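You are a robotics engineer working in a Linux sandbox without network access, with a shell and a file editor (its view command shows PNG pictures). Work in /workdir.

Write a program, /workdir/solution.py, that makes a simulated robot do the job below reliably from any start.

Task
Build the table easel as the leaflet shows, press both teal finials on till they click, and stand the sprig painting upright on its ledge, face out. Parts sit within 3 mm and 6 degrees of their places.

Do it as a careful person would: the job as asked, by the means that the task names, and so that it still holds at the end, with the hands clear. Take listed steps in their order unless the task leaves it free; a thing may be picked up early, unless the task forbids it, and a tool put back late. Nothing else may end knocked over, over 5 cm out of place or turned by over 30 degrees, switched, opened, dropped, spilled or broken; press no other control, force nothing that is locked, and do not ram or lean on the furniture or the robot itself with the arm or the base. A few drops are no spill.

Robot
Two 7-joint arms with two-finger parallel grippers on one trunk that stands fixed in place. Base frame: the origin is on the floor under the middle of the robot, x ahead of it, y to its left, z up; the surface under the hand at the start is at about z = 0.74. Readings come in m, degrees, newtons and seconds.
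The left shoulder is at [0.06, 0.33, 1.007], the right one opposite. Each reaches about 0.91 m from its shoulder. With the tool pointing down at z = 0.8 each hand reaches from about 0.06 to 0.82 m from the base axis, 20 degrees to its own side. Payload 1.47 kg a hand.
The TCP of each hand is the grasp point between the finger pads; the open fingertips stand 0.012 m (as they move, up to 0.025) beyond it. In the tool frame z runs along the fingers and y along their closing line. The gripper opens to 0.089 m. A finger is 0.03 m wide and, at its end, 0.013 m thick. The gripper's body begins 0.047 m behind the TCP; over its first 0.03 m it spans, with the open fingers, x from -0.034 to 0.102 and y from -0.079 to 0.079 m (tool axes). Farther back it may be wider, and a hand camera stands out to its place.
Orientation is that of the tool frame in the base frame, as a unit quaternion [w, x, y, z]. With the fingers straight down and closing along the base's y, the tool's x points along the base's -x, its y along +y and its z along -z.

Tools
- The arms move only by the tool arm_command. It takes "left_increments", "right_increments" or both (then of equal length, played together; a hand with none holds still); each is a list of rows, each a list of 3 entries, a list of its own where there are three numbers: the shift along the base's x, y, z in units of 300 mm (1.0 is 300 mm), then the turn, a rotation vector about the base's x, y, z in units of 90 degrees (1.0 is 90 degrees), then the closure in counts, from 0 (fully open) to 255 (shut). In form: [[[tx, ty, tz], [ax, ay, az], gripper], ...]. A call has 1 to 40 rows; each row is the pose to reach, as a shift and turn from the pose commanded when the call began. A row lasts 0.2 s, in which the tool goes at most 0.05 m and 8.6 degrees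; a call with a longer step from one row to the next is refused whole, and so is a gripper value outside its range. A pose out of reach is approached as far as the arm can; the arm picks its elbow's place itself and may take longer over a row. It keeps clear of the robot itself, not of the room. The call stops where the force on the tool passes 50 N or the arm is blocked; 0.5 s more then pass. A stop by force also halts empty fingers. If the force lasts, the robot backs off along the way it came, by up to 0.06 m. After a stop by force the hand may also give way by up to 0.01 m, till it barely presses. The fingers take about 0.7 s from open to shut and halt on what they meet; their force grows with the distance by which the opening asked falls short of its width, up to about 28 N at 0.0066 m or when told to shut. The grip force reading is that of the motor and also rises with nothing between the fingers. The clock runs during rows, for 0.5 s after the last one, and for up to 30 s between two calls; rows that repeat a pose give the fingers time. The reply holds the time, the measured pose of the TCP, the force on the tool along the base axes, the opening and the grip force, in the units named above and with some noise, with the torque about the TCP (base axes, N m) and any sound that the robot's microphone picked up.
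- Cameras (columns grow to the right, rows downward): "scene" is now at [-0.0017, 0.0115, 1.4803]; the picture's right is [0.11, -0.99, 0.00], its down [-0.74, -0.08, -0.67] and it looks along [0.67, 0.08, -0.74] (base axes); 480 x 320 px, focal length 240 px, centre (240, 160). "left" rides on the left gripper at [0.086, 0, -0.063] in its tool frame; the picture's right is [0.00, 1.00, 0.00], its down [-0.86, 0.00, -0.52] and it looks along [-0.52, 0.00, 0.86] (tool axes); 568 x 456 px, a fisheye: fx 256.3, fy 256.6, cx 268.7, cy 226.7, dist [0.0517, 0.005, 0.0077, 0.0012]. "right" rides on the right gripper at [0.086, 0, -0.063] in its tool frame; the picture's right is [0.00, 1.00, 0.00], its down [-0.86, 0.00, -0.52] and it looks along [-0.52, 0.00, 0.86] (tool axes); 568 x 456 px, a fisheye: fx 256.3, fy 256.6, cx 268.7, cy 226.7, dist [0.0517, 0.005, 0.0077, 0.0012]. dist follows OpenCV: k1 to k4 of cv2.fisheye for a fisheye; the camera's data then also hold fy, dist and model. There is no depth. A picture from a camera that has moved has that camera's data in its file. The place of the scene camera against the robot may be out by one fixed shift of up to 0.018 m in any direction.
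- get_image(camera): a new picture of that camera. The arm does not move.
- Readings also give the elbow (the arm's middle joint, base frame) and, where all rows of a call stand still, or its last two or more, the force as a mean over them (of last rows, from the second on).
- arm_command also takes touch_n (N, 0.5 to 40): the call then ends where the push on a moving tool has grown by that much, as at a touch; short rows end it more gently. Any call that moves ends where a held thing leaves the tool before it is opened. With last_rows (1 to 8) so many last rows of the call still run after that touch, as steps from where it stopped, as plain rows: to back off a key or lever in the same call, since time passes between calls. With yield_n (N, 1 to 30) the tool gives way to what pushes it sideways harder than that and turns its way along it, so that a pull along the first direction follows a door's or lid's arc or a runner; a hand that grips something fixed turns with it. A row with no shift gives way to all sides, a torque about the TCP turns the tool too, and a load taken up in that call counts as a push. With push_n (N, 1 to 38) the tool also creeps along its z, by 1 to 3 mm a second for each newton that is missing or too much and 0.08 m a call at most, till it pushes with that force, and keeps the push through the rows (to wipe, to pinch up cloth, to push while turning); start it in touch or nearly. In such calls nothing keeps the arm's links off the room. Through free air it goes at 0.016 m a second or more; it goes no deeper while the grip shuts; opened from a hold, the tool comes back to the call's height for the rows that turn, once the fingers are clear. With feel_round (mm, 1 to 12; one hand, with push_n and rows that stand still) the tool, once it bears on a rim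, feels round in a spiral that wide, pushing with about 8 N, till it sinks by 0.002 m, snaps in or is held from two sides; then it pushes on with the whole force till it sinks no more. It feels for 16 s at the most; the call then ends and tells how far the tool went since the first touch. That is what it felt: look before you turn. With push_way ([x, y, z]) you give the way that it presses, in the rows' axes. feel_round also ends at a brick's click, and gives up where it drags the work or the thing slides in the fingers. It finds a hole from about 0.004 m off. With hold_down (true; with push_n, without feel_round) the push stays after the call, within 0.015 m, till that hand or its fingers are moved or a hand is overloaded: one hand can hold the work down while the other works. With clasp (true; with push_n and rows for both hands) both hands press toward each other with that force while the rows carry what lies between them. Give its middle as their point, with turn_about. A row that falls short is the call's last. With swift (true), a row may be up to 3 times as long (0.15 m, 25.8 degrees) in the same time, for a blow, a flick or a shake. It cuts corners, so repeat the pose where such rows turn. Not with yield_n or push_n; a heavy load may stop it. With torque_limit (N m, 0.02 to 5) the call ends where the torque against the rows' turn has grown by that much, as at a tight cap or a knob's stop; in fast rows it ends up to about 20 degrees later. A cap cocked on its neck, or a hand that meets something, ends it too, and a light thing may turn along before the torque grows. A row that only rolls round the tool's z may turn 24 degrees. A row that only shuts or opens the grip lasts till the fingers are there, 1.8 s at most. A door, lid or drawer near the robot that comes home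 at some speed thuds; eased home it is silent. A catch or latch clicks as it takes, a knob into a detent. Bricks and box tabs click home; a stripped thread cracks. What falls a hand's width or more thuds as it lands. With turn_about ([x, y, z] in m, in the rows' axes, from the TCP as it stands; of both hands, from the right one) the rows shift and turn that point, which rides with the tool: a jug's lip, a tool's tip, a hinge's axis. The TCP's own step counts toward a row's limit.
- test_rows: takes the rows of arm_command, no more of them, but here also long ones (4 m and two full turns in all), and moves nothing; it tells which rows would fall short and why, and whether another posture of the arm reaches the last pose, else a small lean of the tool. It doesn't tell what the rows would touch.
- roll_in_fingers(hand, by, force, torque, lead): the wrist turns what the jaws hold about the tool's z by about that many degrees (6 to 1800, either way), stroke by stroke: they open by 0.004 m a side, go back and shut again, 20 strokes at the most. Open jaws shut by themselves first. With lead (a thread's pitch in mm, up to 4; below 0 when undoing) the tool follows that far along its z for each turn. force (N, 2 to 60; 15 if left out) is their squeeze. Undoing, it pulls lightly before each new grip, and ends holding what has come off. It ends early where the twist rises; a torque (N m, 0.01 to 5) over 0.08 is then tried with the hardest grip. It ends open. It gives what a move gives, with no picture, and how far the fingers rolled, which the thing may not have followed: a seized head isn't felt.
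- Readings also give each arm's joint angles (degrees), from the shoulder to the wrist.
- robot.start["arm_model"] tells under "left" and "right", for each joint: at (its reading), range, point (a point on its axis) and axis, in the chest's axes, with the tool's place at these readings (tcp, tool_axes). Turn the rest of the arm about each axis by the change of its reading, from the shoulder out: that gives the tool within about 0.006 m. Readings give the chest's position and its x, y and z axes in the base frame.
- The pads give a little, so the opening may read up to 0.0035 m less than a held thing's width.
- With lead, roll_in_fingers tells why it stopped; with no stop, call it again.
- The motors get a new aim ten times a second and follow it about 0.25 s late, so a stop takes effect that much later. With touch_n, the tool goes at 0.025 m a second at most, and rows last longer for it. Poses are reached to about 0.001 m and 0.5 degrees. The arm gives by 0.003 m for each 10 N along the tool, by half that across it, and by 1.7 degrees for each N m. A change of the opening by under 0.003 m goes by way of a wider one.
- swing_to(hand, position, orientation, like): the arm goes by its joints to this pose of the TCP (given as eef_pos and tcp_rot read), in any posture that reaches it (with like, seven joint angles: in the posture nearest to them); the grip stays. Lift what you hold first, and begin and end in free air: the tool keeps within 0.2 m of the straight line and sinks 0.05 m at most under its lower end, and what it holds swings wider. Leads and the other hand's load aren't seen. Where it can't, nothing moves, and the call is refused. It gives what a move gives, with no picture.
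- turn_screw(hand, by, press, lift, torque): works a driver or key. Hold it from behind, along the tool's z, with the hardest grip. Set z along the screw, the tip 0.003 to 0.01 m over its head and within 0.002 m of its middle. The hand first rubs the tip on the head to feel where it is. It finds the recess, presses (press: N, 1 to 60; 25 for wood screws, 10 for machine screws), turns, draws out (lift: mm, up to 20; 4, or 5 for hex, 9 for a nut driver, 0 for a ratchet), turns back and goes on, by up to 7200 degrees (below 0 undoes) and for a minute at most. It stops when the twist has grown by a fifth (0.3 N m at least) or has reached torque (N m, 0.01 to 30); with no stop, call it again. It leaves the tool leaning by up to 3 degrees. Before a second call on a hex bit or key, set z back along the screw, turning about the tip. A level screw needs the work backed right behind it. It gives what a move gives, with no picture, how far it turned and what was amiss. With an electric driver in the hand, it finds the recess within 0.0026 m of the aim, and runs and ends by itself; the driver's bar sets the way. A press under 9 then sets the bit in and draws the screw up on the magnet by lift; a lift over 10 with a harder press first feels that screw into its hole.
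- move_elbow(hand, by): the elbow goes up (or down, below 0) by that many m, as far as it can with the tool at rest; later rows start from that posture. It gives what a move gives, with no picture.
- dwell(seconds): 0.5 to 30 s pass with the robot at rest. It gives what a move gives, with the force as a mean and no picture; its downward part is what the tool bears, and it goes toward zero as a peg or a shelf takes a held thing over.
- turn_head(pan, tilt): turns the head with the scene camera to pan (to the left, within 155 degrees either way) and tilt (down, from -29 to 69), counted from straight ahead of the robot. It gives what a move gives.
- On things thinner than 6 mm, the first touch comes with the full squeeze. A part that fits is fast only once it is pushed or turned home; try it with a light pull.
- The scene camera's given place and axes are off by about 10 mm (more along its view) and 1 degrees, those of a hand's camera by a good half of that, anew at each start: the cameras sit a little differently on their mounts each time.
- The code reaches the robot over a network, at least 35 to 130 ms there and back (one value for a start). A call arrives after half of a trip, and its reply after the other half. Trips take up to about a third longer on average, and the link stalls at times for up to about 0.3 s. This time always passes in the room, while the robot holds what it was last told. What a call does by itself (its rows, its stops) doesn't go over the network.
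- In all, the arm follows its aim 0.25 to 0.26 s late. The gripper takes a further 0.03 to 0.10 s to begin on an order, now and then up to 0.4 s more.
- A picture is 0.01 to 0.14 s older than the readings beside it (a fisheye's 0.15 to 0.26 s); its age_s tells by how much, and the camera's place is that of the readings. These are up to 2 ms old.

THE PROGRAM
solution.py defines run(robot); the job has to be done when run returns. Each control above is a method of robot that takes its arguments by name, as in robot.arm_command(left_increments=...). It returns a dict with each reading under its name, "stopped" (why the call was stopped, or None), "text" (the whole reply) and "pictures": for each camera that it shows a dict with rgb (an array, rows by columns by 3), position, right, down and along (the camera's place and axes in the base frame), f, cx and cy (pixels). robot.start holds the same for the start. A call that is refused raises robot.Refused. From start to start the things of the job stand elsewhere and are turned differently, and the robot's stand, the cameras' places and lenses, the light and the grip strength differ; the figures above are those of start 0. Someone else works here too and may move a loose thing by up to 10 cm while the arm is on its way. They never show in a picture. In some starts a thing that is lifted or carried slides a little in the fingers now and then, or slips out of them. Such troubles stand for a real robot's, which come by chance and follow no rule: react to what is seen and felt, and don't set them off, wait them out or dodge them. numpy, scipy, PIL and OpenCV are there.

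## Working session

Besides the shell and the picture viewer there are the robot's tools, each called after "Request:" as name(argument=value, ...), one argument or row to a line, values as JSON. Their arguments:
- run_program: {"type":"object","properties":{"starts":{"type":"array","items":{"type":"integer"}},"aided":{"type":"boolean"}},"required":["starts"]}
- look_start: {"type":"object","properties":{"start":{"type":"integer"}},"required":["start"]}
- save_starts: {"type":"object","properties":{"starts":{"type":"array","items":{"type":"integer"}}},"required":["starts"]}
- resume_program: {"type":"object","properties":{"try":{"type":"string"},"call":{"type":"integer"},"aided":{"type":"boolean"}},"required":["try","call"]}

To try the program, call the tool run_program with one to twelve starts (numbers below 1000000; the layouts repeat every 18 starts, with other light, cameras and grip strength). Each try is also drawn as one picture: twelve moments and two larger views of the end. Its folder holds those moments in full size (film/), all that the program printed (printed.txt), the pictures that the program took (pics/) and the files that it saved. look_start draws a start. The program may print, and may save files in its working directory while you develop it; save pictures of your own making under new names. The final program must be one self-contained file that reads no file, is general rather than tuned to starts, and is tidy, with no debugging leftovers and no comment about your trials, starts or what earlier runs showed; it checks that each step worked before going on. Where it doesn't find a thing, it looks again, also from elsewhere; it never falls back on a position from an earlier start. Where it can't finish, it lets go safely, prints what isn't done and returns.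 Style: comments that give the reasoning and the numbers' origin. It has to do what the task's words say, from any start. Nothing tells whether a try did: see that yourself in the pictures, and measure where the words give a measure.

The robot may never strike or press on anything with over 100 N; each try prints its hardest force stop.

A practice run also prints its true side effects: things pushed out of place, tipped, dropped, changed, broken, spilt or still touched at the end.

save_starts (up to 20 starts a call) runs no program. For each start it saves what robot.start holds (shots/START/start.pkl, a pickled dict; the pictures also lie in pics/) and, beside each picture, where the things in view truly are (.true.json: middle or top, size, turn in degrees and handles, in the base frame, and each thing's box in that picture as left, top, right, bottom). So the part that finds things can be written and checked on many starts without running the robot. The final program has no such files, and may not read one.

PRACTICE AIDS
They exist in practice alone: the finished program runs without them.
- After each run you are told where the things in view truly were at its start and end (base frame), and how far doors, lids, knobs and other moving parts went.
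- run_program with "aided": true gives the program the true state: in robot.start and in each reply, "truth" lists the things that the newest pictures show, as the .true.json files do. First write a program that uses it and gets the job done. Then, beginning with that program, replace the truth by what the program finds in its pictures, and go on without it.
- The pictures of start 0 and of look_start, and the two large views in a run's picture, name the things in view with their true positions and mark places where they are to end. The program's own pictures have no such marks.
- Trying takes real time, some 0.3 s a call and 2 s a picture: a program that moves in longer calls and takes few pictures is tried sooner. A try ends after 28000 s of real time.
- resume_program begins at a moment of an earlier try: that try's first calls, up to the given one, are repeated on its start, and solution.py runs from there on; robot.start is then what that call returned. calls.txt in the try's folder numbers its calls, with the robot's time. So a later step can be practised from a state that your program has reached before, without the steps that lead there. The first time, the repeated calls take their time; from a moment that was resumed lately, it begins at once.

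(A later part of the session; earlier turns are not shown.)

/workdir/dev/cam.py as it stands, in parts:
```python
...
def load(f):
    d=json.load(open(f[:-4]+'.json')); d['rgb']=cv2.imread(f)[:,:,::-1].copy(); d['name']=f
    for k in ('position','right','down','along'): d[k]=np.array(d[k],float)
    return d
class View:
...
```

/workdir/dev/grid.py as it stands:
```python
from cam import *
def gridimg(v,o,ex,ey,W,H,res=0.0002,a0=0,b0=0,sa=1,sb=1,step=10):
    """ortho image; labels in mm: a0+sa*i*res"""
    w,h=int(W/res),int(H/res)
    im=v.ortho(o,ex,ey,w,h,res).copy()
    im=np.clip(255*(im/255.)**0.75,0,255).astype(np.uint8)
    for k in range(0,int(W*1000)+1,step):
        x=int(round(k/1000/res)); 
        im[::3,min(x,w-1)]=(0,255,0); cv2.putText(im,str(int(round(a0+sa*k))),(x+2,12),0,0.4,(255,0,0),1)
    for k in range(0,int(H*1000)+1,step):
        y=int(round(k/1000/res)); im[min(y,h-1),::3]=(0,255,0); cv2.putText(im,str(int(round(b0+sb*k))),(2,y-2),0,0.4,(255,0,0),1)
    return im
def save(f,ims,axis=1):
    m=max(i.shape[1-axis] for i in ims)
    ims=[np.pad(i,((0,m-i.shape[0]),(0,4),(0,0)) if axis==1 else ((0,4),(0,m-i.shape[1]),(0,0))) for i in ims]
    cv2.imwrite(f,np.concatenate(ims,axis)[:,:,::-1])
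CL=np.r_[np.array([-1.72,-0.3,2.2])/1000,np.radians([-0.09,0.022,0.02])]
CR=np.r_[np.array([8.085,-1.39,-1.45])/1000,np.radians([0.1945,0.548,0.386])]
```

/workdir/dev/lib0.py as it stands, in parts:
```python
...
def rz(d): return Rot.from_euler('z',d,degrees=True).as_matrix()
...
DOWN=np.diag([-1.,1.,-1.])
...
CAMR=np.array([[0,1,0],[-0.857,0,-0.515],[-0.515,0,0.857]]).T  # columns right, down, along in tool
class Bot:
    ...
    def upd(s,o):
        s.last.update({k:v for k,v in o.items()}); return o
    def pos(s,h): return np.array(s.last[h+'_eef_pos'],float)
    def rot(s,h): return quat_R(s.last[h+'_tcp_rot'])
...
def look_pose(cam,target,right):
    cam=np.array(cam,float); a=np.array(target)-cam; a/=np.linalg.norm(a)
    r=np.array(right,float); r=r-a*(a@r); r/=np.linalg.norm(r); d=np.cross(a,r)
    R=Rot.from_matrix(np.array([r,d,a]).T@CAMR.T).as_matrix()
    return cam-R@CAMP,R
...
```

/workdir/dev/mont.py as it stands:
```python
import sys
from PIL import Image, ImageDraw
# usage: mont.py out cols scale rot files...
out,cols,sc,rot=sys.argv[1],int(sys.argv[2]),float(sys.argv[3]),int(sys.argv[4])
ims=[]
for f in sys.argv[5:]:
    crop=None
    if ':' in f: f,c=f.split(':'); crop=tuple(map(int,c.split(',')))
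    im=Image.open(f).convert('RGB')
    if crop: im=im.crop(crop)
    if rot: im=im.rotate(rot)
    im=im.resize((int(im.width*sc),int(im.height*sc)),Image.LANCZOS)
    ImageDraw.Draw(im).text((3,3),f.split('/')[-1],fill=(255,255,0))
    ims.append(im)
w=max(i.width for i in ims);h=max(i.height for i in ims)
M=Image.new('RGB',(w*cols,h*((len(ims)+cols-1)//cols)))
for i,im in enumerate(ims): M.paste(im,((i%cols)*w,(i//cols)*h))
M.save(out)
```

View /workdir/pics/a.png

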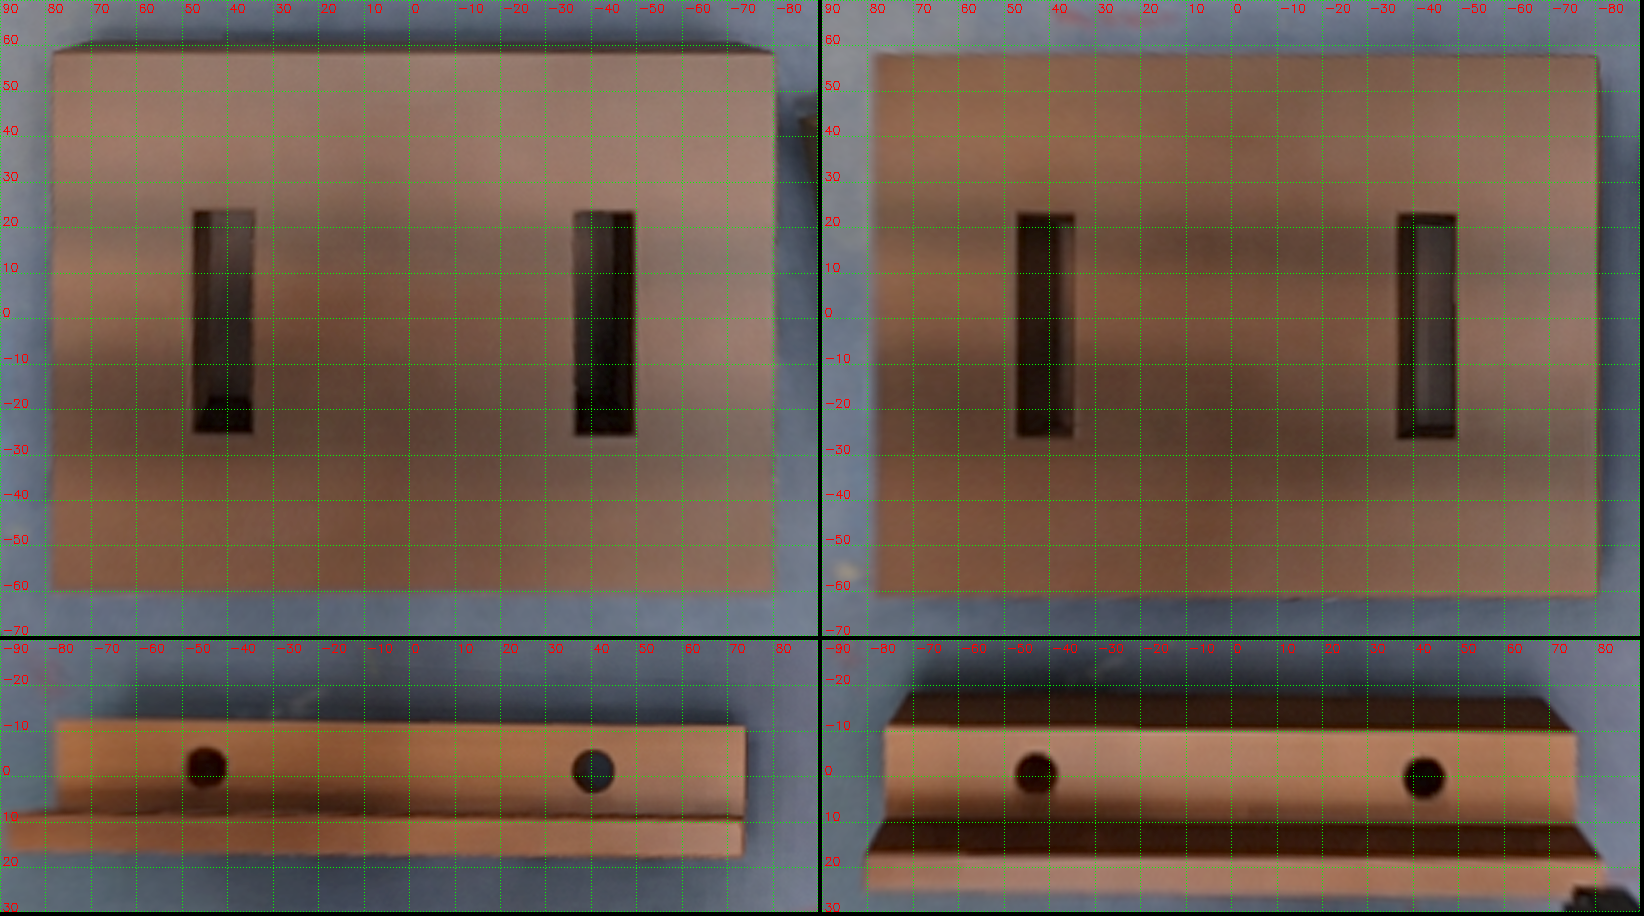

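View /workdir/pics/b.png

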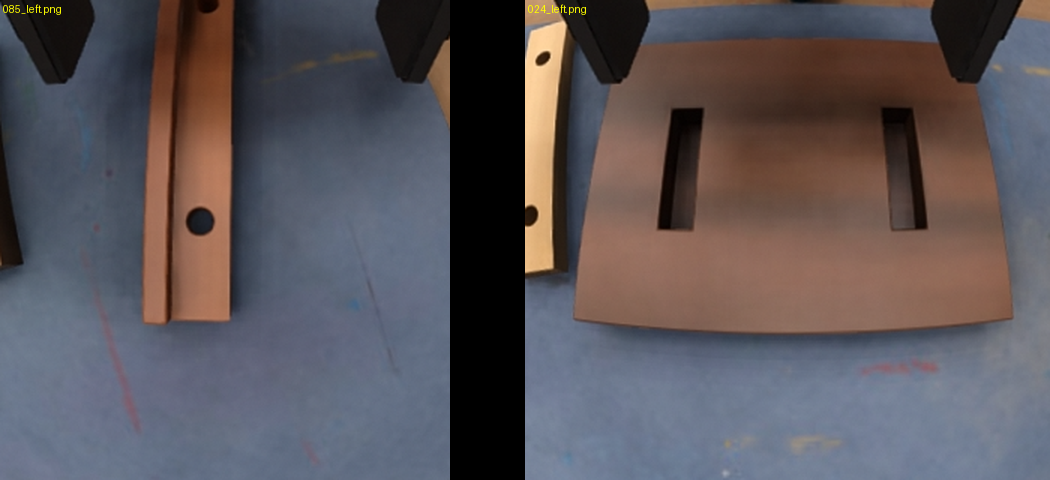

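```bash
cd /workdir; cat > dev/t2.py <<'EOF'
from grid import *
ims=[]
for n in (28,34):
    v=View(load(f'runs/005_start8/pics/{n:03d}_left.png'),CL); print(v.p)
    ims.append(gridimg(v,[0.42-0.11+(0.0 if n==28 else 0.02),-0.22,1.05+0.2],[1,0,0],[0,0,-1],0.22 if n==28 else 0.18,0.22,0.0003,-110 if n==28 else -90,200,1,-1))
save('pics/a.png',ims)
EOF
python3 dev/t2.py
```

```text
[ 0.4369 -0.0019  1.128 ]
[ 0.4369 -0.002   1.128 ]
```

View /workdir/pics/a.png

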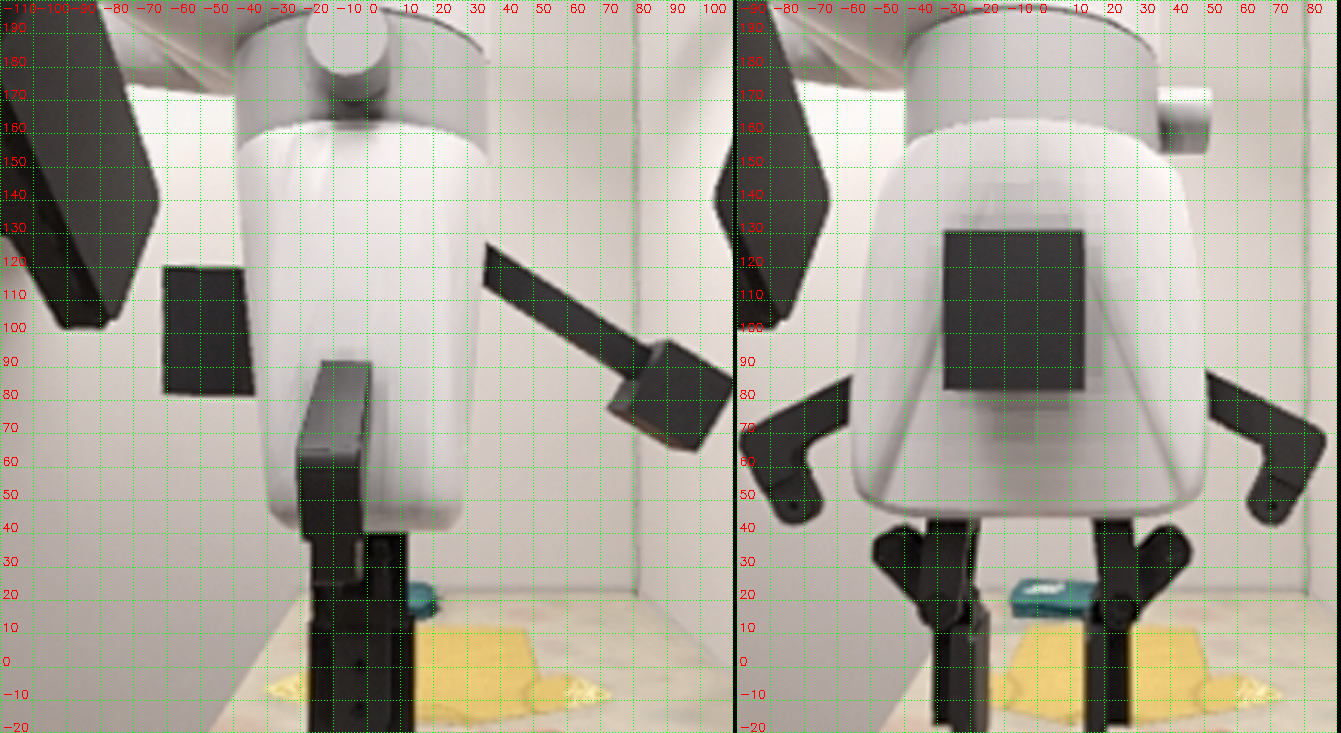

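```bash
cd /workdir; cat > dev/lib1.py <<'EOF'
np.set_printoptions(precision=2,suppress=True,linewidth=150)
def G(w): return int(np.clip(round(255*(1-w/0.0888)),0,255))
class Arm:
    def __init__(s,b,h):
        s.b=b; s.r=b.r; s.h=h; s.g=0 if b.last[h+'_width']>0.08 else 255; s.sync()
    def sync(s): s.cp=s.p; s.cR=s.R
    @property
    def p(s): return s.b.pos(s.h)
    @property
    def R(s): return s.b.rot(s.h)
    @property
    def w(s): return s.b.last[s.h+'_width']
    @property
    def F(s): return np.array(s.b.last.get(s.h+'_mean force',s.b.last[s.h+'_ft_force']))
    def send(s,rows,**kw):
        s.b.last.pop(s.h+'_mean force',None)
        o=s.b.upd(s.r.arm_command(**{s.h+'_increments':rows},**kw))
        extra=[l for l in o['text'].split('\n') if not l.startswith(('left_','right_','chest','head','clock','truth','left joints','right joints'))]
        if extra: print('   >>',extra)
        return o
    def go(s,p,R=None,step=0.04,ang=7.5,hold=1,g=None,**kw):
        R=s.cR if R is None else R; p=np.array(p,float)
        if g is not None: s.g=g
        d=p-s.cp; rv=Rot.from_matrix(R@s.cR.T).as_rotvec(degrees=True)
        n=int(max(1,np.ceil(np.linalg.norm(d)/step),np.ceil(np.linalg.norm(rv)/ang))); n=min(n,40-hold)
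        rows=[[(d*(i+1)/n/0.3).tolist(),(rv*(i+1)/n/90).tolist(),s.g] for i in range(n)]
        o=s.send(rows+[rows[-1]]*hold,**kw)
        s.cp,s.cR=p,R
        if o['stopped'] or kw: s.sync()
        return o
    def fine(s,p,R=None,tol=0.0004,n=6):
        p=np.array(p,float); s.go(p,R)
        for i in range(n):
            e=p-s.p
            if np.linalg.norm(e[:2])<tol and abs(e[2])<0.001: break
            s.go(s.cp+0.7*e)
        print('  fine',i,(s.p-p)*1000); s.cp=s.p
    def grip(s,w,hold=3):
        s.go(s.cp,g=G(w),hold=hold); print('  grip',s.w,s.b.last[s.h+'_grasp_force'],s.F)
    def swing(s,p,R): swing(s.b,s.h,p,R); s.sync()
    def st(s,t=''): print(t,'p',np.round(s.p*1000,1),'F',s.F,'T',s.b.last[s.h+'_wrist_torque'],'w',s.w,'t',s.b.last['clock'])
    def pic(s,names=()):
        o=s.r.get_image(camera=s.h); s.b.upd(o); c=o['pictures'][s.h]
        print('  pic cam in tool',s.R.T@(c['position']-s.p)*1000,Rot.from_matrix(CAMR.T@s.R.T@np.array([c['right'],c['down'],c['along']]).T).as_rotvec(degrees=True))
        for t in o.get('truth',[]):
            if any(n in t['name'] for n in names): print('    ',t['name'],t['centre'],t.get('yaw'),t.get('tilt'))
        return c
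EOF
cat dev/lib0.py dev/kin.py dev/lib1.py > solution.py; cat >> solution.py <<'EOF'
def run(robot):
    b=Bot(robot); L=Arm(b,'left'); Rr=Arm(b,'right')
    FAR=rz(180)@DOWN
    Rr.go([0.3,-0.5,1.1],DOWN); L.go([0.44,0.3,1.1],DOWN)
    L.swing([0.58,0.2,1.05],FAR); L.pic()
    for w in (0.0888,0.06,0.04,0.027,0.012,0):
        L.go([0.58,0.2,0.78],FAR,g=G(w),hold=3)
        L.go([0.58,0.2,0.75],step=0.002,touch_n=3); L.st('touch %.3f'%w); L.pic()
    L.go([0.58,0.2,1.0],g=G(0.04))
    L.go([0.456,0.29,0.98]); L.pic(['side'])
    L.fine([0.455,0.2895,0.91]); L.pic(['side'])
    L.grip(0); L.st(); L.pic(['side'])
    L.go(L.cp+[0,0,0.03],step=0.005); L.st('lifted'); L.pic(['side'])
    Rr.swing(*look_pose([0.43,-0.0,1.05],[0.43,0.14,0.85],[-1,0,0]))
    L.fine([0.4545,0.1415,0.93]); L.pic(['side']); Rr.pic()
    L.go(L.cp+[0,0,-0.022],step=0.002,touch_n=4); L.st('down'); L.pic(['side']); Rr.pic()
EOF
```

```text
(no output)
```

Request:
run_program(
  starts=[8],
  aided=true,
)

```text
start 8: the program ran to its end; ended at 60 s after 50 calls; force stops 0; side effects: te side0 is still touched; picture: runs/007_start8/film.png
truly, at the start (base frame, m): easel side middle [0.432, 0.29, 0.841], turned -90.0 degrees; easel side middle [0.432, -0.09, 0.841], turned -90.0 degrees; easel ledge middle [0.445, 0.393, 0.756], turned -17.0 degrees; easel top rail middle [0.411, -0.02, 0.752], turned -168.0 degrees; sprig painting middle [0.567, -0.18, 0.801], turned -90.0 degrees; teal finial middle [0.318, 0.104, 0.751], turned 18.0 degrees; teal finial middle [0.431, -0.176, 0.757], turned 168.0 degrees; easel base middle [0.432, 0.1, 0.755], turned -90.0 degrees; blue project board middle [0.492, 0.1, 0.754], turned -90.0 degrees; table easel leaflet middle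 [0.762, 0.1, 0.873], turned -90.0 degrees
truly, at the end (base frame, m): easel side middle [0.431, 0.189, 0.849], turned -90.0 degrees; easel side middle [0.432, -0.09, 0.841], turned -90.0 degrees; easel ledge middle [0.445, 0.393, 0.756], turned -17.0 degrees; easel top rail middle [0.411, -0.02, 0.752], turned -168.0 degrees; sprig painting middle [0.567, -0.18, 0.801], turned -90.0 degrees; teal finial middle [0.318, 0.104, 0.751], turned 18.0 degrees; teal finial middle [0.431, -0.176, 0.757], turned 168.0 degrees; easel base middle [0.432, 0.1, 0.755], turned -90.0 degrees; blue project board middle [0.492, 0.1, 0.754], turned -90.0 degrees; table easel leaflet middle [0.762, 0.1, 0.873], turned -90.0 degrees
29, 0.841] -90.0 0
     easel side [0.432, -0.09, 0.841] -90.0 0
  grip 0.0119 28.0 [-0.03 -0.03  0.03]
 p [454.7 288.7 909.8] F [-0.03 -0.03  0.03] T [0.03, 0.01, -0.01] w 0.0119 t 43.8
  pic cam in tool [ 84.8   0.4 -62.7] [-0.09  0.05  0.03]
     easel side [0.432, 0.289, 0.841] -90.0 0
     easel side [0.432, -0.09, 0.841] -90.0 0
lifted p [454.5 289.1 940.1] F [0.8 0.5 0.9] T [-0.02, 0.0, -0.01] w 0.0119 t 46.0
  pic cam in tool [ 85.2    1.03 -62.8 ] [-0.09 -0.03  0.01]
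     easel side [0.431, 0.289, 0.862] -90.0 0
     easel side [0.432, -0.09, 0.841] -90.0 0
swing [0.43 0.09 0.99] [ 48.  14.  -0.  96.   3.  67. 137.] 0.0 -> [47.1, 14.3, 0.5, 95.4, 2.9, 67.5, 136.8] [0.4298, 0.0907, 0.9931] None 52.8
   >> ['left hand out of reach, approached as far as the arm can: row 3 (row 3: the arm would meet the other arm; short by 0.011 m and 0.0 degrees)']
   >> ['left hand out of reach, approached as far as the arm can: row 1 (row 1: the arm would meet the other arm; short by 0.033 m and 0.0 degrees)']
   >> ['left hand out of reach, approached as far as the arm can: row 1 (row 1: the arm would meet the other arm; short by 0.036 m and 0.0 degrees)']
   >> ['left hand out of reach, approached as far as the arm can: row 1 (row 1: the arm would meet the other arm; short by 0.036 m and 0.0 degrees)']
   >> ['left hand out of reach, approached as far as the arm can: row 1 (row 1: the arm would meet the other arm; short by 0.033 m and 0.0 degrees)']
   >> ['left hand out of reach, approached as far as the arm can: row 1 (row 1: the arm would meet the other arm; short by 0.034 m and 0.0 degrees)']
   >> ['left hand out of reach, approached as far as the arm can: row 1 (row 1: the arm would meet the other arm; short by 0.034 m and 0.0 degrees)']
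  fine 5 [ 1.2 48.8  2.4]
  pic cam in tool [ 85.25   1.02 -62.74] [-0.15 -0.12 -0.  ]
     easel side [0.432, 0.189, 0.855] -90.0 1
     easel side [0.432, -0.09, 0.841] -90.0 0
  pic cam in tool [ 85.37  -0.46 -63.38] [-0.12 -0.03  0.02]
   >> ["stopped in row 6 (left hand): the force on the tool changed by as much as was asked (hand on the other arm); the commanded pose now lies on the row's line, as far along as the tool got"]
down p [455.1 190.2 926.4] F [ 1.5  1.4 -1.5] T [-0.24, 0.14, 0.04] w 0.0119 t 60.2
  pic cam in tool [ 85.15   1.04 -62.64] [-0.19 -0.13  0.02]
     easel side [0.431, 0.189, 0.849] -90.0 1
     easel side [0.432, -0.09, 0.841] -90.0 0
  pic cam in tool [ 84.95  -0.61 -63.09] [-0.1  -0.06  0.03]
```

```bash
cd /workdir; cat $(ls -d runs/* | tail -1)/printed.txt | head -40; tail -5 $(ls -d runs/* | tail -1)/calls.txt
```

```text
swing [0.58 0.2  1.05] [14. 11. -0. 89. -0. 79. 14.] 0.0001 -> [17.1, 11.3, -3.4, 89.5, 0.7, 79.2, 13.6] [0.5799, 0.1997, 1.0498] None 8.3
  pic cam in tool [ 84.9    0.93 -62.6 ] [-0.09 -0.08  0.03]
   >> ["stopped in row 13 (left hand): the force on the tool changed by as much as was asked; the commanded pose now lies on the row's line, as far along as the tool got"]
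touch 0.089 p [580.4 200.9 758.5] F [0.  0.8 0. ] T [0.02, -0.03, -0.02] w 0.0887 t 14.1
  pic cam in tool [ 85.     0.73 -62.6 ] [-0.08 -0.    0.01]
   >> ["stopped in row 10 (left hand): the force on the tool changed by as much as was asked; the commanded pose now lies on the row's line, as far along as the tool got"]
touch 0.060 p [580.  199.4 767.1] F [0.1 1.6 0.5] T [0.01, 0.0, 0.03] w 0.0601 t 18.0
  pic cam in tool [ 85.2    0.63 -62.9 ] [-0.11 -0.02  0.01]
   >> ["stopped in row 8 (left hand): the force on the tool changed by as much as was asked; the commanded pose now lies on the row's line, as far along as the tool got"]
touch 0.040 p [580.1 200.2 769.9] F [ 0.2 -0.2  0.9] T [-0.01, 0.04, 0.0] w 0.0399 t 21.4
  pic cam in tool [ 85.1    0.93 -63.1 ] [-0.11  0.    0.01]
   >> ["stopped in row 7 (left hand): the force on the tool changed by as much as was asked; the commanded pose now lies on the row's line, as far along as the tool got"]
touch 0.027 p [579.1 200.  771.2] F [ 0.3 -0.2  1.2] T [0.04, -0.02, 0.0] w 0.0268 t 24.8
  pic cam in tool [ 85.4    0.71 -62.7 ] [-0.15  0.   -0.04]
   >> ["stopped in row 6 (left hand): the force on the tool changed by as much as was asked; the commanded pose now lies on the row's line, as far along as the tool got"]
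touch 0.012 p [580.6 199.6 771.2] F [ 0.  -0.3  0.1] T [0.0, -0.02, 0.02] w 0.0118 t 28.0
  pic cam in tool [ 85.1    0.63 -62.8 ] [-0.14 -0.02 -0.01]
   >> ["stopped in row 7 (left hand): the force on the tool changed by as much as was asked; the commanded pose now lies on the row's line, as far along as the tool got"]
touch 0.000 p [579.9 200.6 770.2] F [ 0.   0.3 -0.6] T [-0.05, -0.06, 0.02] w 0.0003 t 31.4
  pic cam in tool [ 84.8    1.03 -62.8 ] [-0.12 -0.01 -0.02]
  pic cam in tool [ 84.9   0.9 -62.8] [-0.09 -0.06  0.07]
     easel side [0.432, 0.29, 0.841] -90.0 0
     easel side [0.432, -0.09, 0.841] -90.0 0
  fine 5 [-0.3 -0.8 -0.2]
  pic cam in tool [ 84.9    0.53 -62.7 ] [-0.1  -0.01 -0.  ]
     easel side [0.432, 0.29, 0.841] -90.0 0
     easel side [0.432, -0.09, 0.841] -90.0 0
  grip 0.0119 28.0 [-0.03 -0.03  0.03]
 p [454.7 288.7 909.8] F [-0.03 -0.03  0.03] T [0.03, 0.01, -0.01] w 0.0119 t 43.8
  pic cam in tool [ 84.8   0.4 -62.7] [-0.09  0.05  0.03]
     easel side [0.432, 0.289, 0.841] -90.0 0
     easel side [0.432, -0.09, 0.841] -90.0 0
lifted p [454.5 289.1 940.1] F [0.8 0.5 0.9] T [-0.02, 0.0, -0.01] w 0.0119 t 46.0
  pic cam in tool [ 85.2    1.03 -62.8 ] [-0.09 -0.03  0.01]
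     easel side [0.431, 0.289, 0.862] -90.0 0
     easel side [0.432, -0.09, 0.841] -90.0 0
swing [0.43 0.09 0.99] [ 48.  14.  -0.  96.   3.  67. 137.] 0.0 -> [47.1, 14.3, 0.5, 95.4, 2.9, 67.5, 136.8] [0.4298, 0.0907, 0.9931] None 52.8
   >> ['left hand out of reach, approached as far as the arm can: row 3 (row 3: the arm would meet the other arm; short by 0.011 m and 0.0 degrees)']
   >> ['left hand out of reach, approached as far as the arm can: row 1 (row 1: the arm would meet the other arm; short by 0.033 m and 0.0 degrees)']
   >> ['left hand out of reach, approached as far as the arm can: row 1 (row 1: the arm would meet the other arm; short by 0.036 m and 0.0 degrees)']
46 58.4 s get_image
47 58.5 s get_image
48 60.2 s arm_command
49 60.2 s get_image
50 60.3 s get_image
```

```bash
cd /workdir; sed -i "s/^        print('  pic cam in tool'.*$//" dev/lib1.py; sed -i "s/print('    ',t\['name'\],t\['centre'\],t.get('yaw'),t.get('tilt'))/np.linalg.norm(np.array(t['centre'])-s.p)<0.15 and print('    ',t['name'],t['centre'],t.get('yaw'),t.get('tilt'),'in tool',s.R.T@(np.array(t['centre'])-s.p)*1000)/" dev/lib1.py; sed -i "s/if extra: print('   >>',extra)/if extra: print('   >>',[e[:150] for e in extra])/" dev/lib1.py
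cat dev/lib0.py dev/kin.py dev/lib1.py > solution.py; cat >> solution.py <<'EOF'
def run(robot):
    b=Bot(robot); L=Arm(b,'left'); Rr=Arm(b,'right')
    FAR=rz(180)@DOWN
    Rr.go([0.3,-0.5,1.1],DOWN); L.go([0.44,0.3,1.1],DOWN)
    L.swing([0.456,0.29,1.05],FAR)
    L.go([0.456,0.29,0.98],g=G(0.04))
    L.fine([0.455,0.2895,0.900]); L.pic(['side'])
    L.grip(0); L.st(); L.pic(['side'])
    for i in range(7):
        L.go(L.cp+[0,0,0.003],hold=2); L.st('lift'); 
        if i%2==0: L.pic(['side'])
    L.go(L.cp+[0,0,0.01]); L.pic(['side'])
    L.fine([0.4545,0.1415,0.92]); L.pic(['side'])
    L.go(L.cp+[0,0,-0.022],step=0.002,touch_n=4); L.st('down'); L.pic(['side','base'])
    for i in range(3):
        L.go(L.cp+[0,0,-0.022],step=0.002,touch_n=8); L.st('down'); L.pic(['side','base'])
EOF
```

```text
(no output)
```

Request:
run_program(
  starts=[8],
  aided=true,
)

```text
start 8: the program ran to its end; ended at 42 s after 43 calls; force stops 0; side effects: te side0 is still touched; picture: runs/008_start8/film.png
truly, at the start (base frame, m): easel side middle [0.432, 0.29, 0.841], turned -90.0 degrees; easel side middle [0.432, -0.09, 0.841], turned -90.0 degrees; easel ledge middle [0.445, 0.393, 0.756], turned -17.0 degrees; easel top rail middle [0.411, -0.02, 0.752], turned -168.0 degrees; sprig painting middle [0.567, -0.18, 0.801], turned -90.0 degrees; teal finial middle [0.318, 0.104, 0.751], turned 18.0 degrees; teal finial middle [0.431, -0.176, 0.757], turned 168.0 degrees; easel base middle [0.432, 0.1, 0.755], turned -90.0 degrees; blue project board middle [0.492, 0.1, 0.754], turned -90.0 degrees; table easel leaflet middle [0.762, 0.1, 0.873], turned -90.0 degrees
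truly, at the end (base frame, m): easel side middle [0.431, 0.141, 0.843], turned -90.0 degrees; easel side middle [0.432, -0.09, 0.841], turned -90.0 degrees; easel ledge middle [0.445, 0.393, 0.756], turned -17.0 degrees; easel top rail middle [0.411, -0.02, 0.752], turned -168.0 degrees; sprig painting middle [0.567, -0.18, 0.801], turned -90.0 degrees; teal finial middle [0.318, 0.104, 0.751], turned 18.0 degrees; teal finial middle [0.431, -0.176, 0.757], turned 168.0 degrees; easel base middle [0.432, 0.1, 0.755], turned -90.0 degrees; blue project board middle [0.492, 0.1, 0.754], turned -90.0 degrees; table easel leaflet middle [0.762, 0.1, 0.873], turned -90.0 degrees; red t-shirt middle [0.462, -0.65, 0.742]
 0.04  0.11] T [0.01, 0.0, -0.02] w 0.012 t 18.3
     easel side [0.431, 0.29, 0.841] -90.0 0 in tool [-23.98  -0.23  59.75]
lift p [455.2 289.  903.1] F [-0.04  0.46 -0.31] T [0.06, -0.03, -0.02] w 0.012 t 19.5
     easel side [0.431, 0.289, 0.844] -90.0 0 in tool [-24.08   0.07  59.15]
lift p [455.2 288.8 906.1] F [ 0.33  0.29 -0.42] T [0.05, -0.01, -0.02] w 0.012 t 20.7
lift p [455.  289.2 909.1] F [-0.32  0.42 -0.52] T [0.06, -0.03, -0.04] w 0.012 t 21.8
     easel side [0.431, 0.289, 0.849] -90.0 0 in tool [-24.     0.27  60.1 ]
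lift p [454.9 289.1 911.9] F [ 0.16  0.02 -0.48] T [0.01, -0.01, 0.02] w 0.012 t 23.0
lift p [455.5 289.2 915. ] F [ 0.28  0.21 -0.53] T [0.0, 0.0, 0.03] w 0.012 t 24.2
     easel side [0.432, 0.289, 0.855] -90.0 0 in tool [-23.38   0.15  60.05]
lift p [455.  289.1 917.9] F [ 0.33 -0.23 -0.84] T [0.0, -0.03, -0.04] w 0.012 t 25.4
lift p [455.1 289.2 920.8] F [ 0.2  -0.05 -0.67] T [-0.02, -0.02, -0.05] w 0.012 t 26.5
     easel side [0.431, 0.289, 0.861] -90.0 0 in tool [-23.98   0.15  59.85]
     easel side [0.431, 0.289, 0.872] -90.0 0 in tool [-24.     0.05  60.2 ]
  fine 5 [ 0.   0.1 -0.4]
     easel side [0.431, 0.142, 0.86] -90.0 0 in tool [-23.5   -0.45  59.6 ]
   >> ["stopped in row 12 (left hand): the force on the tool changed by as much as was asked; the commanded pose now lies on the row's line, as far along as t"]
down p [455.  141.4 902.8] F [-0.1  0.6 -0.4] T [0.06, -0.03, -0.02] w 0.012 t 37.8
     easel side [0.431, 0.142, 0.843] -90.0 0 in tool [-23.88  -0.53  59.85]
   >> ["stopped in row 4 (left hand): the force on the tool changed by as much as was asked; the commanded pose now lies on the row's line, as far along as th"]
down p [455.  141.4 902.8] F [ 0.5 -0.7 -0.4] T [0.05, 0.0, -0.06] w 0.012 t 39.3
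     easel side [0.431, 0.141, 0.843] -90.0 0 in tool [-23.88   0.47  59.85]
   >> ["stopped in row 4 (left hand): the force on the tool changed by as much as was asked; the commanded pose now lies on the row's line, as far along as th"]
down p [455.1 141.3 902.8] F [-0.9  0.3  0.9] T [0.04, 0.01, -0.03] w 0.012 t 40.7
     easel side [0.431, 0.141, 0.843] -90.0 0 in tool [-23.98   0.37  59.85]
   >> ["stopped in row 4 (left hand): the force on the tool changed by as much as was asked; the commanded pose now lies on the row's line, as far along as th"]
down p [455.2 141.3 902.8] F [-0.9  0.1  0.4] T [0.04, 0.01, -0.08] w 0.012 t 42.1
     easel side [0.431, 0.141, 0.843] -90.0 0 in tool [-24.08   0.37  59.85]
```

```bash
cd /workdir; cat $(ls -d runs/* | tail -1)/printed.txt | head -22
```

```text
swing [0.46 0.29 1.05] [  6. -16.  -0. 120.   0.  76.   6.] 0.0001 -> [5.6, -15.8, 0.1, 119.6, 0.0, 76.2, 5.8] [0.4561, 0.2904, 1.05] None 8.2
  fine 5 [0.2 0.1 0.7]
     easel side [0.432, 0.29, 0.841] -90.0 0 in tool [-23.08  -0.45  59.75]
  grip 0.012 27.6 [-0.08  0.04  0.11]
 p [455.1 289.7 900.7] F [-0.08  0.04  0.11] T [0.01, 0.0, -0.02] w 0.012 t 18.3
     easel side [0.431, 0.29, 0.841] -90.0 0 in tool [-23.98  -0.23  59.75]
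lift p [455.2 289.  903.1] F [-0.04  0.46 -0.31] T [0.06, -0.03, -0.02] w 0.012 t 19.5
     easel side [0.431, 0.289, 0.844] -90.0 0 in tool [-24.08   0.07  59.15]
lift p [455.2 288.8 906.1] F [ 0.33  0.29 -0.42] T [0.05, -0.01, -0.02] w 0.012 t 20.7
lift p [455.  289.2 909.1] F [-0.32  0.42 -0.52] T [0.06, -0.03, -0.04] w 0.012 t 21.8
     easel side [0.431, 0.289, 0.849] -90.0 0 in tool [-24.     0.27  60.1 ]
lift p [454.9 289.1 911.9] F [ 0.16  0.02 -0.48] T [0.01, -0.01, 0.02] w 0.012 t 23.0
lift p [455.5 289.2 915. ] F [ 0.28  0.21 -0.53] T [0.0, 0.0, 0.03] w 0.012 t 24.2
     easel side [0.432, 0.289, 0.855] -90.0 0 in tool [-23.38   0.15  60.05]
lift p [455.  289.1 917.9] F [ 0.33 -0.23 -0.84] T [0.0, -0.03, -0.04] w 0.012 t 25.4
lift p [455.1 289.2 920.8] F [ 0.2  -0.05 -0.67] T [-0.02, -0.02, -0.05] w 0.012 t 26.5
     easel side [0.431, 0.289, 0.861] -90.0 0 in tool [-23.98   0.15  59.85]
     easel side [0.431, 0.289, 0.872] -90.0 0 in tool [-24.     0.05  60.2 ]
  fine 5 [ 0.   0.1 -0.4]
     easel side [0.431, 0.142, 0.86] -90.0 0 in tool [-23.5   -0.45  59.6 ]
   >> ["stopped in row 12 (left hand): the force on the tool changed by as much as was asked; the commanded pose now lies on the row's line, as far along as t"]
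down p [455.  141.4 902.8] F [-0.1  0.6 -0.4] T [0.06, -0.03, -0.02] w 0.012 t 37.8
```

```bash
cd /workdir; cat dev/lib0.py dev/kin.py dev/lib1.py > solution.py; cat >> solution.py <<'EOF'
def run(robot):
    b=Bot(robot); L=Arm(b,'left'); Rr=Arm(b,'right'); L.g=255
    FAR=rz(180)@DOWN
    L.grip(0.04); L.go(L.cp+[0,0,0.1],step=0.02); L.pic(['side']); L.go([0.44,0.40,1.05])
    A=Rr
    A.swing([0.456,-0.12,1.08],FAR)
    A.go([0.456,-0.09,0.98],g=G(0.04))
    A.fine([0.456,-0.09,0.900]); A.pic(['side'])
    A.grip(0); A.st(); A.pic(['side'])
    A.go(A.cp+[0,0,0.03],step=0.005); A.st('lifted'); A.pic(['side'])
    A.fine([0.456,0.058,0.92]); A.pic(['side'])
    A.go(A.cp+[0,0,-0.022],step=0.002,touch_n=6); A.st('down'); A.pic(['side','base'])
    A.grip(0.04); A.go(A.cp+[0,0,0.1],step=0.02); A.pic(['side']); A.go([0.4,-0.35,1.08])
    # ledge: yaw -17, lip toward -y
    A=L
    A.go([0.445,0.393,0.9],rz(163)@DOWN,g=G(0.05))
    A.fine([0.445,0.393,0.7735]); A.pic(['ledge'])
    A.grip(0); A.pic(['ledge'])
    A.go(A.cp+[0,0,0.06],step=0.005); A.st('lifted'); A.pic(['ledge'])
    A.go([0.33,0.39,0.84],rz(90)@DOWN); A.pic(['ledge'])
    A.go([0.33,0.1,0.84]); A.pic(['ledge'])
    A.go([0.4,0.1,0.835],step=0.002,touch_n=3); A.st(); 
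    A.fine([0.4,0.1,0.827]); A.pic(['ledge','side'])
    A.go(A.cp+[0,0,-0.018],step=0.002,touch_n=6); A.st('down'); A.pic(['ledge','side'])
EOF
```

```text
(no output)
```

Request:
resume_program(
  try="008_start8",
  call=43,
  aided=true,
)

```text
start 8: the program ran to its end; ended at 115 s after 55 calls; force stops 0; side effects: none; picture: runs/009_start8/film.png
truly, at the start (base frame, m): easel side middle [0.432, 0.29, 0.841], turned -90.0 degrees; easel side middle [0.432, -0.09, 0.841], turned -90.0 degrees; easel ledge middle [0.445, 0.393, 0.756], turned -17.0 degrees; easel top rail middle [0.411, -0.02, 0.752], turned -168.0 degrees; sprig painting middle [0.567, -0.18, 0.801], turned -90.0 degrees; teal finial middle [0.318, 0.104, 0.751], turned 18.0 degrees; teal finial middle [0.431, -0.176, 0.757], turned 168.0 degrees; easel base middle [0.432, 0.1, 0.755], turned -90.0 degrees; blue project board middle [0.492, 0.1, 0.754], turned -90.0 degrees; table easel leaflet middle [0.762, 0.1, 0.873], turned -90.0 degrees
truly, at the end (base frame, m): easel side middle [0.431, 0.142, 0.843], turned -90.0 degrees; easel side middle [0.431, 0.058, 0.843], turned -90.0 degrees; easel ledge middle [0.384, 0.388, 0.756], turned -53.0 degrees; easel top rail middle [0.411, -0.02, 0.752], turned -168.0 degrees; sprig painting middle [0.567, -0.18, 0.801], turned -90.0 degrees; teal finial middle [0.318, 0.104, 0.751], turned 18.0 degrees; teal finial middle [0.431, -0.176, 0.757], turned 168.0 degrees; easel base middle [0.432, 0.1, 0.755], turned -90.0 degrees; blue project board middle [0.492, 0.1, 0.754], turned -90.0 degrees; table easel leaflet middle [0.762, 0.1, 0.873], turned -90.0 degrees
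  grip 0.0401 0.0 [ 0.08 -0.01  0.22]
swing [ 0.46 -0.12  1.08] [ 28.  -6.  -0. 105.   0.  81.  28.] 0.0 -> [30.6, -5.9, -2.4, 104.9, -0.3, 80.9, 28.2] [0.4566, -0.1193, 1.0807] None 52.6
  fine 5 [-0.2  0.5  0.1]
     easel side [0.432, -0.09, 0.841] -90.0 0 in tool [-24.04   0.5   59.  ]
  grip 0.0119 27.8 [-0.13 -0.13 -0.11]
 p [455.8 -89.5 900.1] F [-0.13 -0.13 -0.11] T [0.0, -0.01, -0.01] w 0.0119 t 62.6
     easel side [0.432, -0.09, 0.841] -90.0 0 in tool [-24.04   0.5   59.  ]
lifted p [455.5 -89.2 929. ] F [-0.4  0.2 -0.2] T [0.0, 0.01, 0.01] w 0.0119 t 64.8
     easel side [0.431, -0.089, 0.87] -90.0 0 in tool [-24.74  -0.2   58.9 ]
  fine 1 [ 0.1 -0.2 -0.1]
     easel side [0.431, 0.142, 0.843] -90.0 0 in tool [-25.41 -84.2   76.8 ]
     easel side [0.432, 0.058, 0.861] -90.0 0 in tool [-24.34  -0.2   58.8 ]
   >> ["stopped in row 13 (right hand): the force on the tool changed by as much as was asked; the commanded pose now lies on the row's line, as far along as "]
down p [455.4  57.4 902.3] F [ 0.6 -0.4 -1. ] T [-0.02, -0.14, 0.0] w 0.0119 t 70.7
     easel side [0.431, 0.142, 0.843] -90.0 0 in tool [-24.52 -84.48  59.42]
     easel side [0.431, 0.058, 0.843] -90.0 0 in tool [-24.52  -0.48  59.25]
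  grip 0.04 0.0 [ 0.14 -0.07  0.16]
  fine 5 [-0.7  0.1 -0.1]
     easel ledge [0.445, 0.393, 0.756] -17.0 0 in tool [ 0.71 -0.04 17.4 ]
  grip 0.0273 27.3 [-0.28  0.26  0.02]
     easel ledge [0.445, 0.392, 0.757] -17.0 0 in tool [ 0.8   0.24 16.2 ]
lifted p [444.5 393.3 832.4] F [-0.4  1.   0.1] T [0.04, -0.01, 0.0] w 0.0273 t 91.2
     easel ledge [0.445, 0.393, 0.816] -17.0 0 in tool [ 0.54  0.18 16.4 ]
   >> ['stopped in row 11 (left hand): the held thing left the tool; the commanded pose is now the measured one']
     easel ledge [0.384, 0.388, 0.756] -53.0 0 in tool [  6.19 -46.08  83.5 ]
 p [401.8 100.1 835. ] F [-0.2  0.9  0. ] T [0.01, -0.02, 0.02] w 0.0 t 105.8
  fine 5 [0.9 0.7 0.2]
     easel side [0.431, 0.142, 0.843] -90.0 0 in tool [-38.53 -33.61 -15.72]
     easel side [0.431, 0.058, 0.843] -90.0 0 in tool [ 45.16 -26.37 -15.62]
down p [399.8  99.6 809.4] F [ 0.9 -0.1  0.1] T [-0.01, 0.0, -0.03] w 0.0 t 115.3
     easel side [0.431, 0.142, 0.843] -90.0 0 in tool [-39.55 -34.83 -33.51]
     easel side [0.431, 0.058, 0.843] -90.0 0 in tool [ 44.14 -27.59 -33.52]
```

```bash
cd /workdir; cat dev/lib0.py dev/kin.py dev/lib1.py > solution.py; cat >> solution.py <<'EOF'
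def run(robot):
    b=Bot(robot); L=Arm(b,'left'); Rr=Arm(b,'right'); L.g=255
    FAR=rz(180)@DOWN
    A=L
    A.go([0.4,0.1,0.85],step=0.01); A.go([0.33,0.1,0.85]); A.go([0.33,0.39,0.86])
    A.go([0.384,0.388,0.86],rz(127)@DOWN,g=G(0.05))
    A.fine([0.384,0.388,0.7735]); A.pic(['ledge'])
    A.grip(0); A.pic(['ledge'])
    A.go(A.cp+[0,0,0.06],step=0.005); A.st('lifted'); A.pic(['ledge'])
    A.go([0.33,0.39,0.84],rz(90)@DOWN); A.pic(['ledge'])
    A.go([0.33,0.1,0.84]); A.pic(['ledge'])
    A.go([0.4,0.1,0.835],step=0.002,touch_n=3); A.st(); 
    A.fine([0.4,0.1,0.827]); A.pic(['ledge'])
    A.go(A.cp+[0,0,-0.018],step=0.002,touch_n=6); A.st('down'); A.pic(['ledge'])
    A.grip(0.036); A.go([0.4,0.1,0.85],step=0.01); A.pic(['ledge']); A.go([0.33,0.1,0.85]); A.go([0.33,0.1,1.0]); A.pic(['ledge']); A.go([0.35,0.4,1.05])
    A=Rr
    A.go([0.411,-0.02,1.05],rz(192)@DOWN,g=G(0.04)); A.pic()
    A.go([0.411,-0.02,0.85],step=0.004,touch_n=3); A.st()
    A.fine([0.411,-0.02,0.7735]); A.pic(['rail'])
EOF
```

```text
(no output)
```

Request:
resume_program(
  try="009_start8",
  call=98,
  aided=true,
)

```text
start 8: the program ran to its end; ended at 177 s after 43 calls; force stops 0; side effects: none; picture: runs/010_start8/film.png
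truly, at the start (base frame, m): easel side middle [0.432, 0.29, 0.841], turned -90.0 degrees; easel side middle [0.432, -0.09, 0.841], turned -90.0 degrees; easel ledge middle [0.445, 0.393, 0.756], turned -17.0 degrees; easel top rail middle [0.411, -0.02, 0.752], turned -168.0 degrees; sprig painting middle [0.567, -0.18, 0.801], turned -90.0 degrees; teal finial middle [0.318, 0.104, 0.751], turned 18.0 degrees; teal finial middle [0.431, -0.176, 0.757], turned 168.0 degrees; easel base middle [0.432, 0.1, 0.755], turned -90.0 degrees; blue project board middle [0.492, 0.1, 0.754], turned -90.0 degrees; table easel leaflet middle [0.762, 0.1, 0.873], turned -90.0 degrees
truly, at the end (base frame, m): easel side middle [0.431, 0.142, 0.843], turned -90.0 degrees; easel side middle [0.431, 0.058, 0.843], turned -90.0 degrees; easel ledge middle [0.32, 0.386, 0.754], turned -84.0 degrees; easel top rail middle [0.44, -0.023, 0.752], turned -174.0 degrees; sprig painting middle [0.567, -0.18, 0.801], turned -90.0 degrees; teal finial middle [0.318, 0.104, 0.751], turned 18.0 degrees; teal finial middle [0.431, -0.176, 0.757], turned 168.0 degrees; easel base middle [0.432, 0.1, 0.755], turned -90.0 degrees; blue project board middle [0.492, 0.1, 0.754], turned -90.0 degrees; table easel leaflet middle [0.762, 0.1, 0.873], turned -90.0 degrees
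   >> ['heard: thud']
  fine 5 [-0.8 -0.2 -0.4]
     easel ledge [0.32, 0.386, 0.754] -84.0 11 in tool [-36.69  51.6   18.81]
  grip 0.0001 18.3 [-0.06 -0.11  0.02]
     easel ledge [0.32, 0.386, 0.754] -84.0 11 in tool [-36.85  51.77  19.2 ]
lifted p [384.4 386.8 832.4] F [-0.2 -0.8 -0.4] T [-0.01, -0.02, 0.01] w 0.0001 t 132.6
     easel ledge [0.32, 0.386, 0.754] -84.0 11 in tool [-38.3   52.39  77.99]
     easel ledge [0.32, 0.386, 0.754] -84.0 11 in tool [ 2.89 10.07 85.35]
 p [400.5  99.8 835.4] F [0.9 0.  0.9] T [-0.02, -0.02, 0.0] w 0.0001 t 146.3
  fine 0 [ 0.1 -0.2 -0.6]
down p [399.2  99.8 808.1] F [ 0.4 -0.3  0.4] T [-0.02, 0.01, 0.01] w 0.0001 t 150.0
  grip 0.0359 0.0 [ 0.07  0.04 -0.07]
 p [410.1 -19.5 850.2] F [0.2 0.1 0.5] T [-0.04, 0.01, 0.0] w 0.0398 t 170.2
  fine 5 [-0.4 -0.1  0.1]
     easel top rail [0.44, -0.023, 0.752] -174.0 0 in tool [28.17  8.83 21.62]
```

```bash
cd /workdir; head -5 runs/010_start8/printed.txt; sed -n '97,112p' runs/010_start8/calls.txt; ls runs/010_start8/pics/*.png runs/010_start8/film; cd runs/010_start8/pics;  F=($(ls *_left.png | grep -v 000)); G=($(ls *_right.png | grep -v 000)); H=($(ls ../../009_start8/pics/*_left.png)); python3 /workdir/dev/mont.py /workdir/pics/a.png 3 0.8 180 ${H[-4]} ${H[-3]} ${F[0]} ${F[-1]} ${G[-2]} ${G[-1]}
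```

```text
   >> ['heard: thud']
  fine 5 [-0.8 -0.2 -0.4]
     easel ledge [0.32, 0.386, 0.754] -84.0 11 in tool [-36.69  51.6   18.81]
  grip 0.0001 18.3 [-0.06 -0.11  0.02]
     easel ledge [0.32, 0.386, 0.754] -84.0 11 in tool [-36.85  51.77  19.2 ]
97 112.9 s arm_command
98 112.9 s get_image
99 114.3 s arm_command
100 115.4 s arm_command
101 117.8 s arm_command
102 119.5 s arm_command
103 120.9 s arm_command
104 121.8 s arm_command
105 123.2 s arm_command
106 124.7 s arm_command
107 125.6 s arm_command
108 126.6 s arm_command
109 127.5 s arm_command
110 127.6 s get_image
111 129.3 s arm_command
112 129.4 s get_image
runs/010_start8/pics/118_left.png
runs/010_start8/pics/132_left.png
runs/010_start8/pics/134_left.png
runs/010_start8/pics/137_left.png
runs/010_start8/pics/139_left.png
runs/010_start8/pics/141_left.png
runs/010_start8/pics/145_left.png
runs/010_start8/pics/147_left.png
runs/010_start8/pics/150_left.png
runs/010_start8/pics/154_left.png
runs/010_start8/pics/157_right.png
runs/010_start8/pics/167_right.png

runs/010_start8/film:
00_42s.png
01_54s.png
02_60s.png
03_73s.png
04_84s.png
05_91s.png
06_104s.png
07_110s.png
08_125s.png
09_146s.png
10_155s.png
11_177s.png
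```

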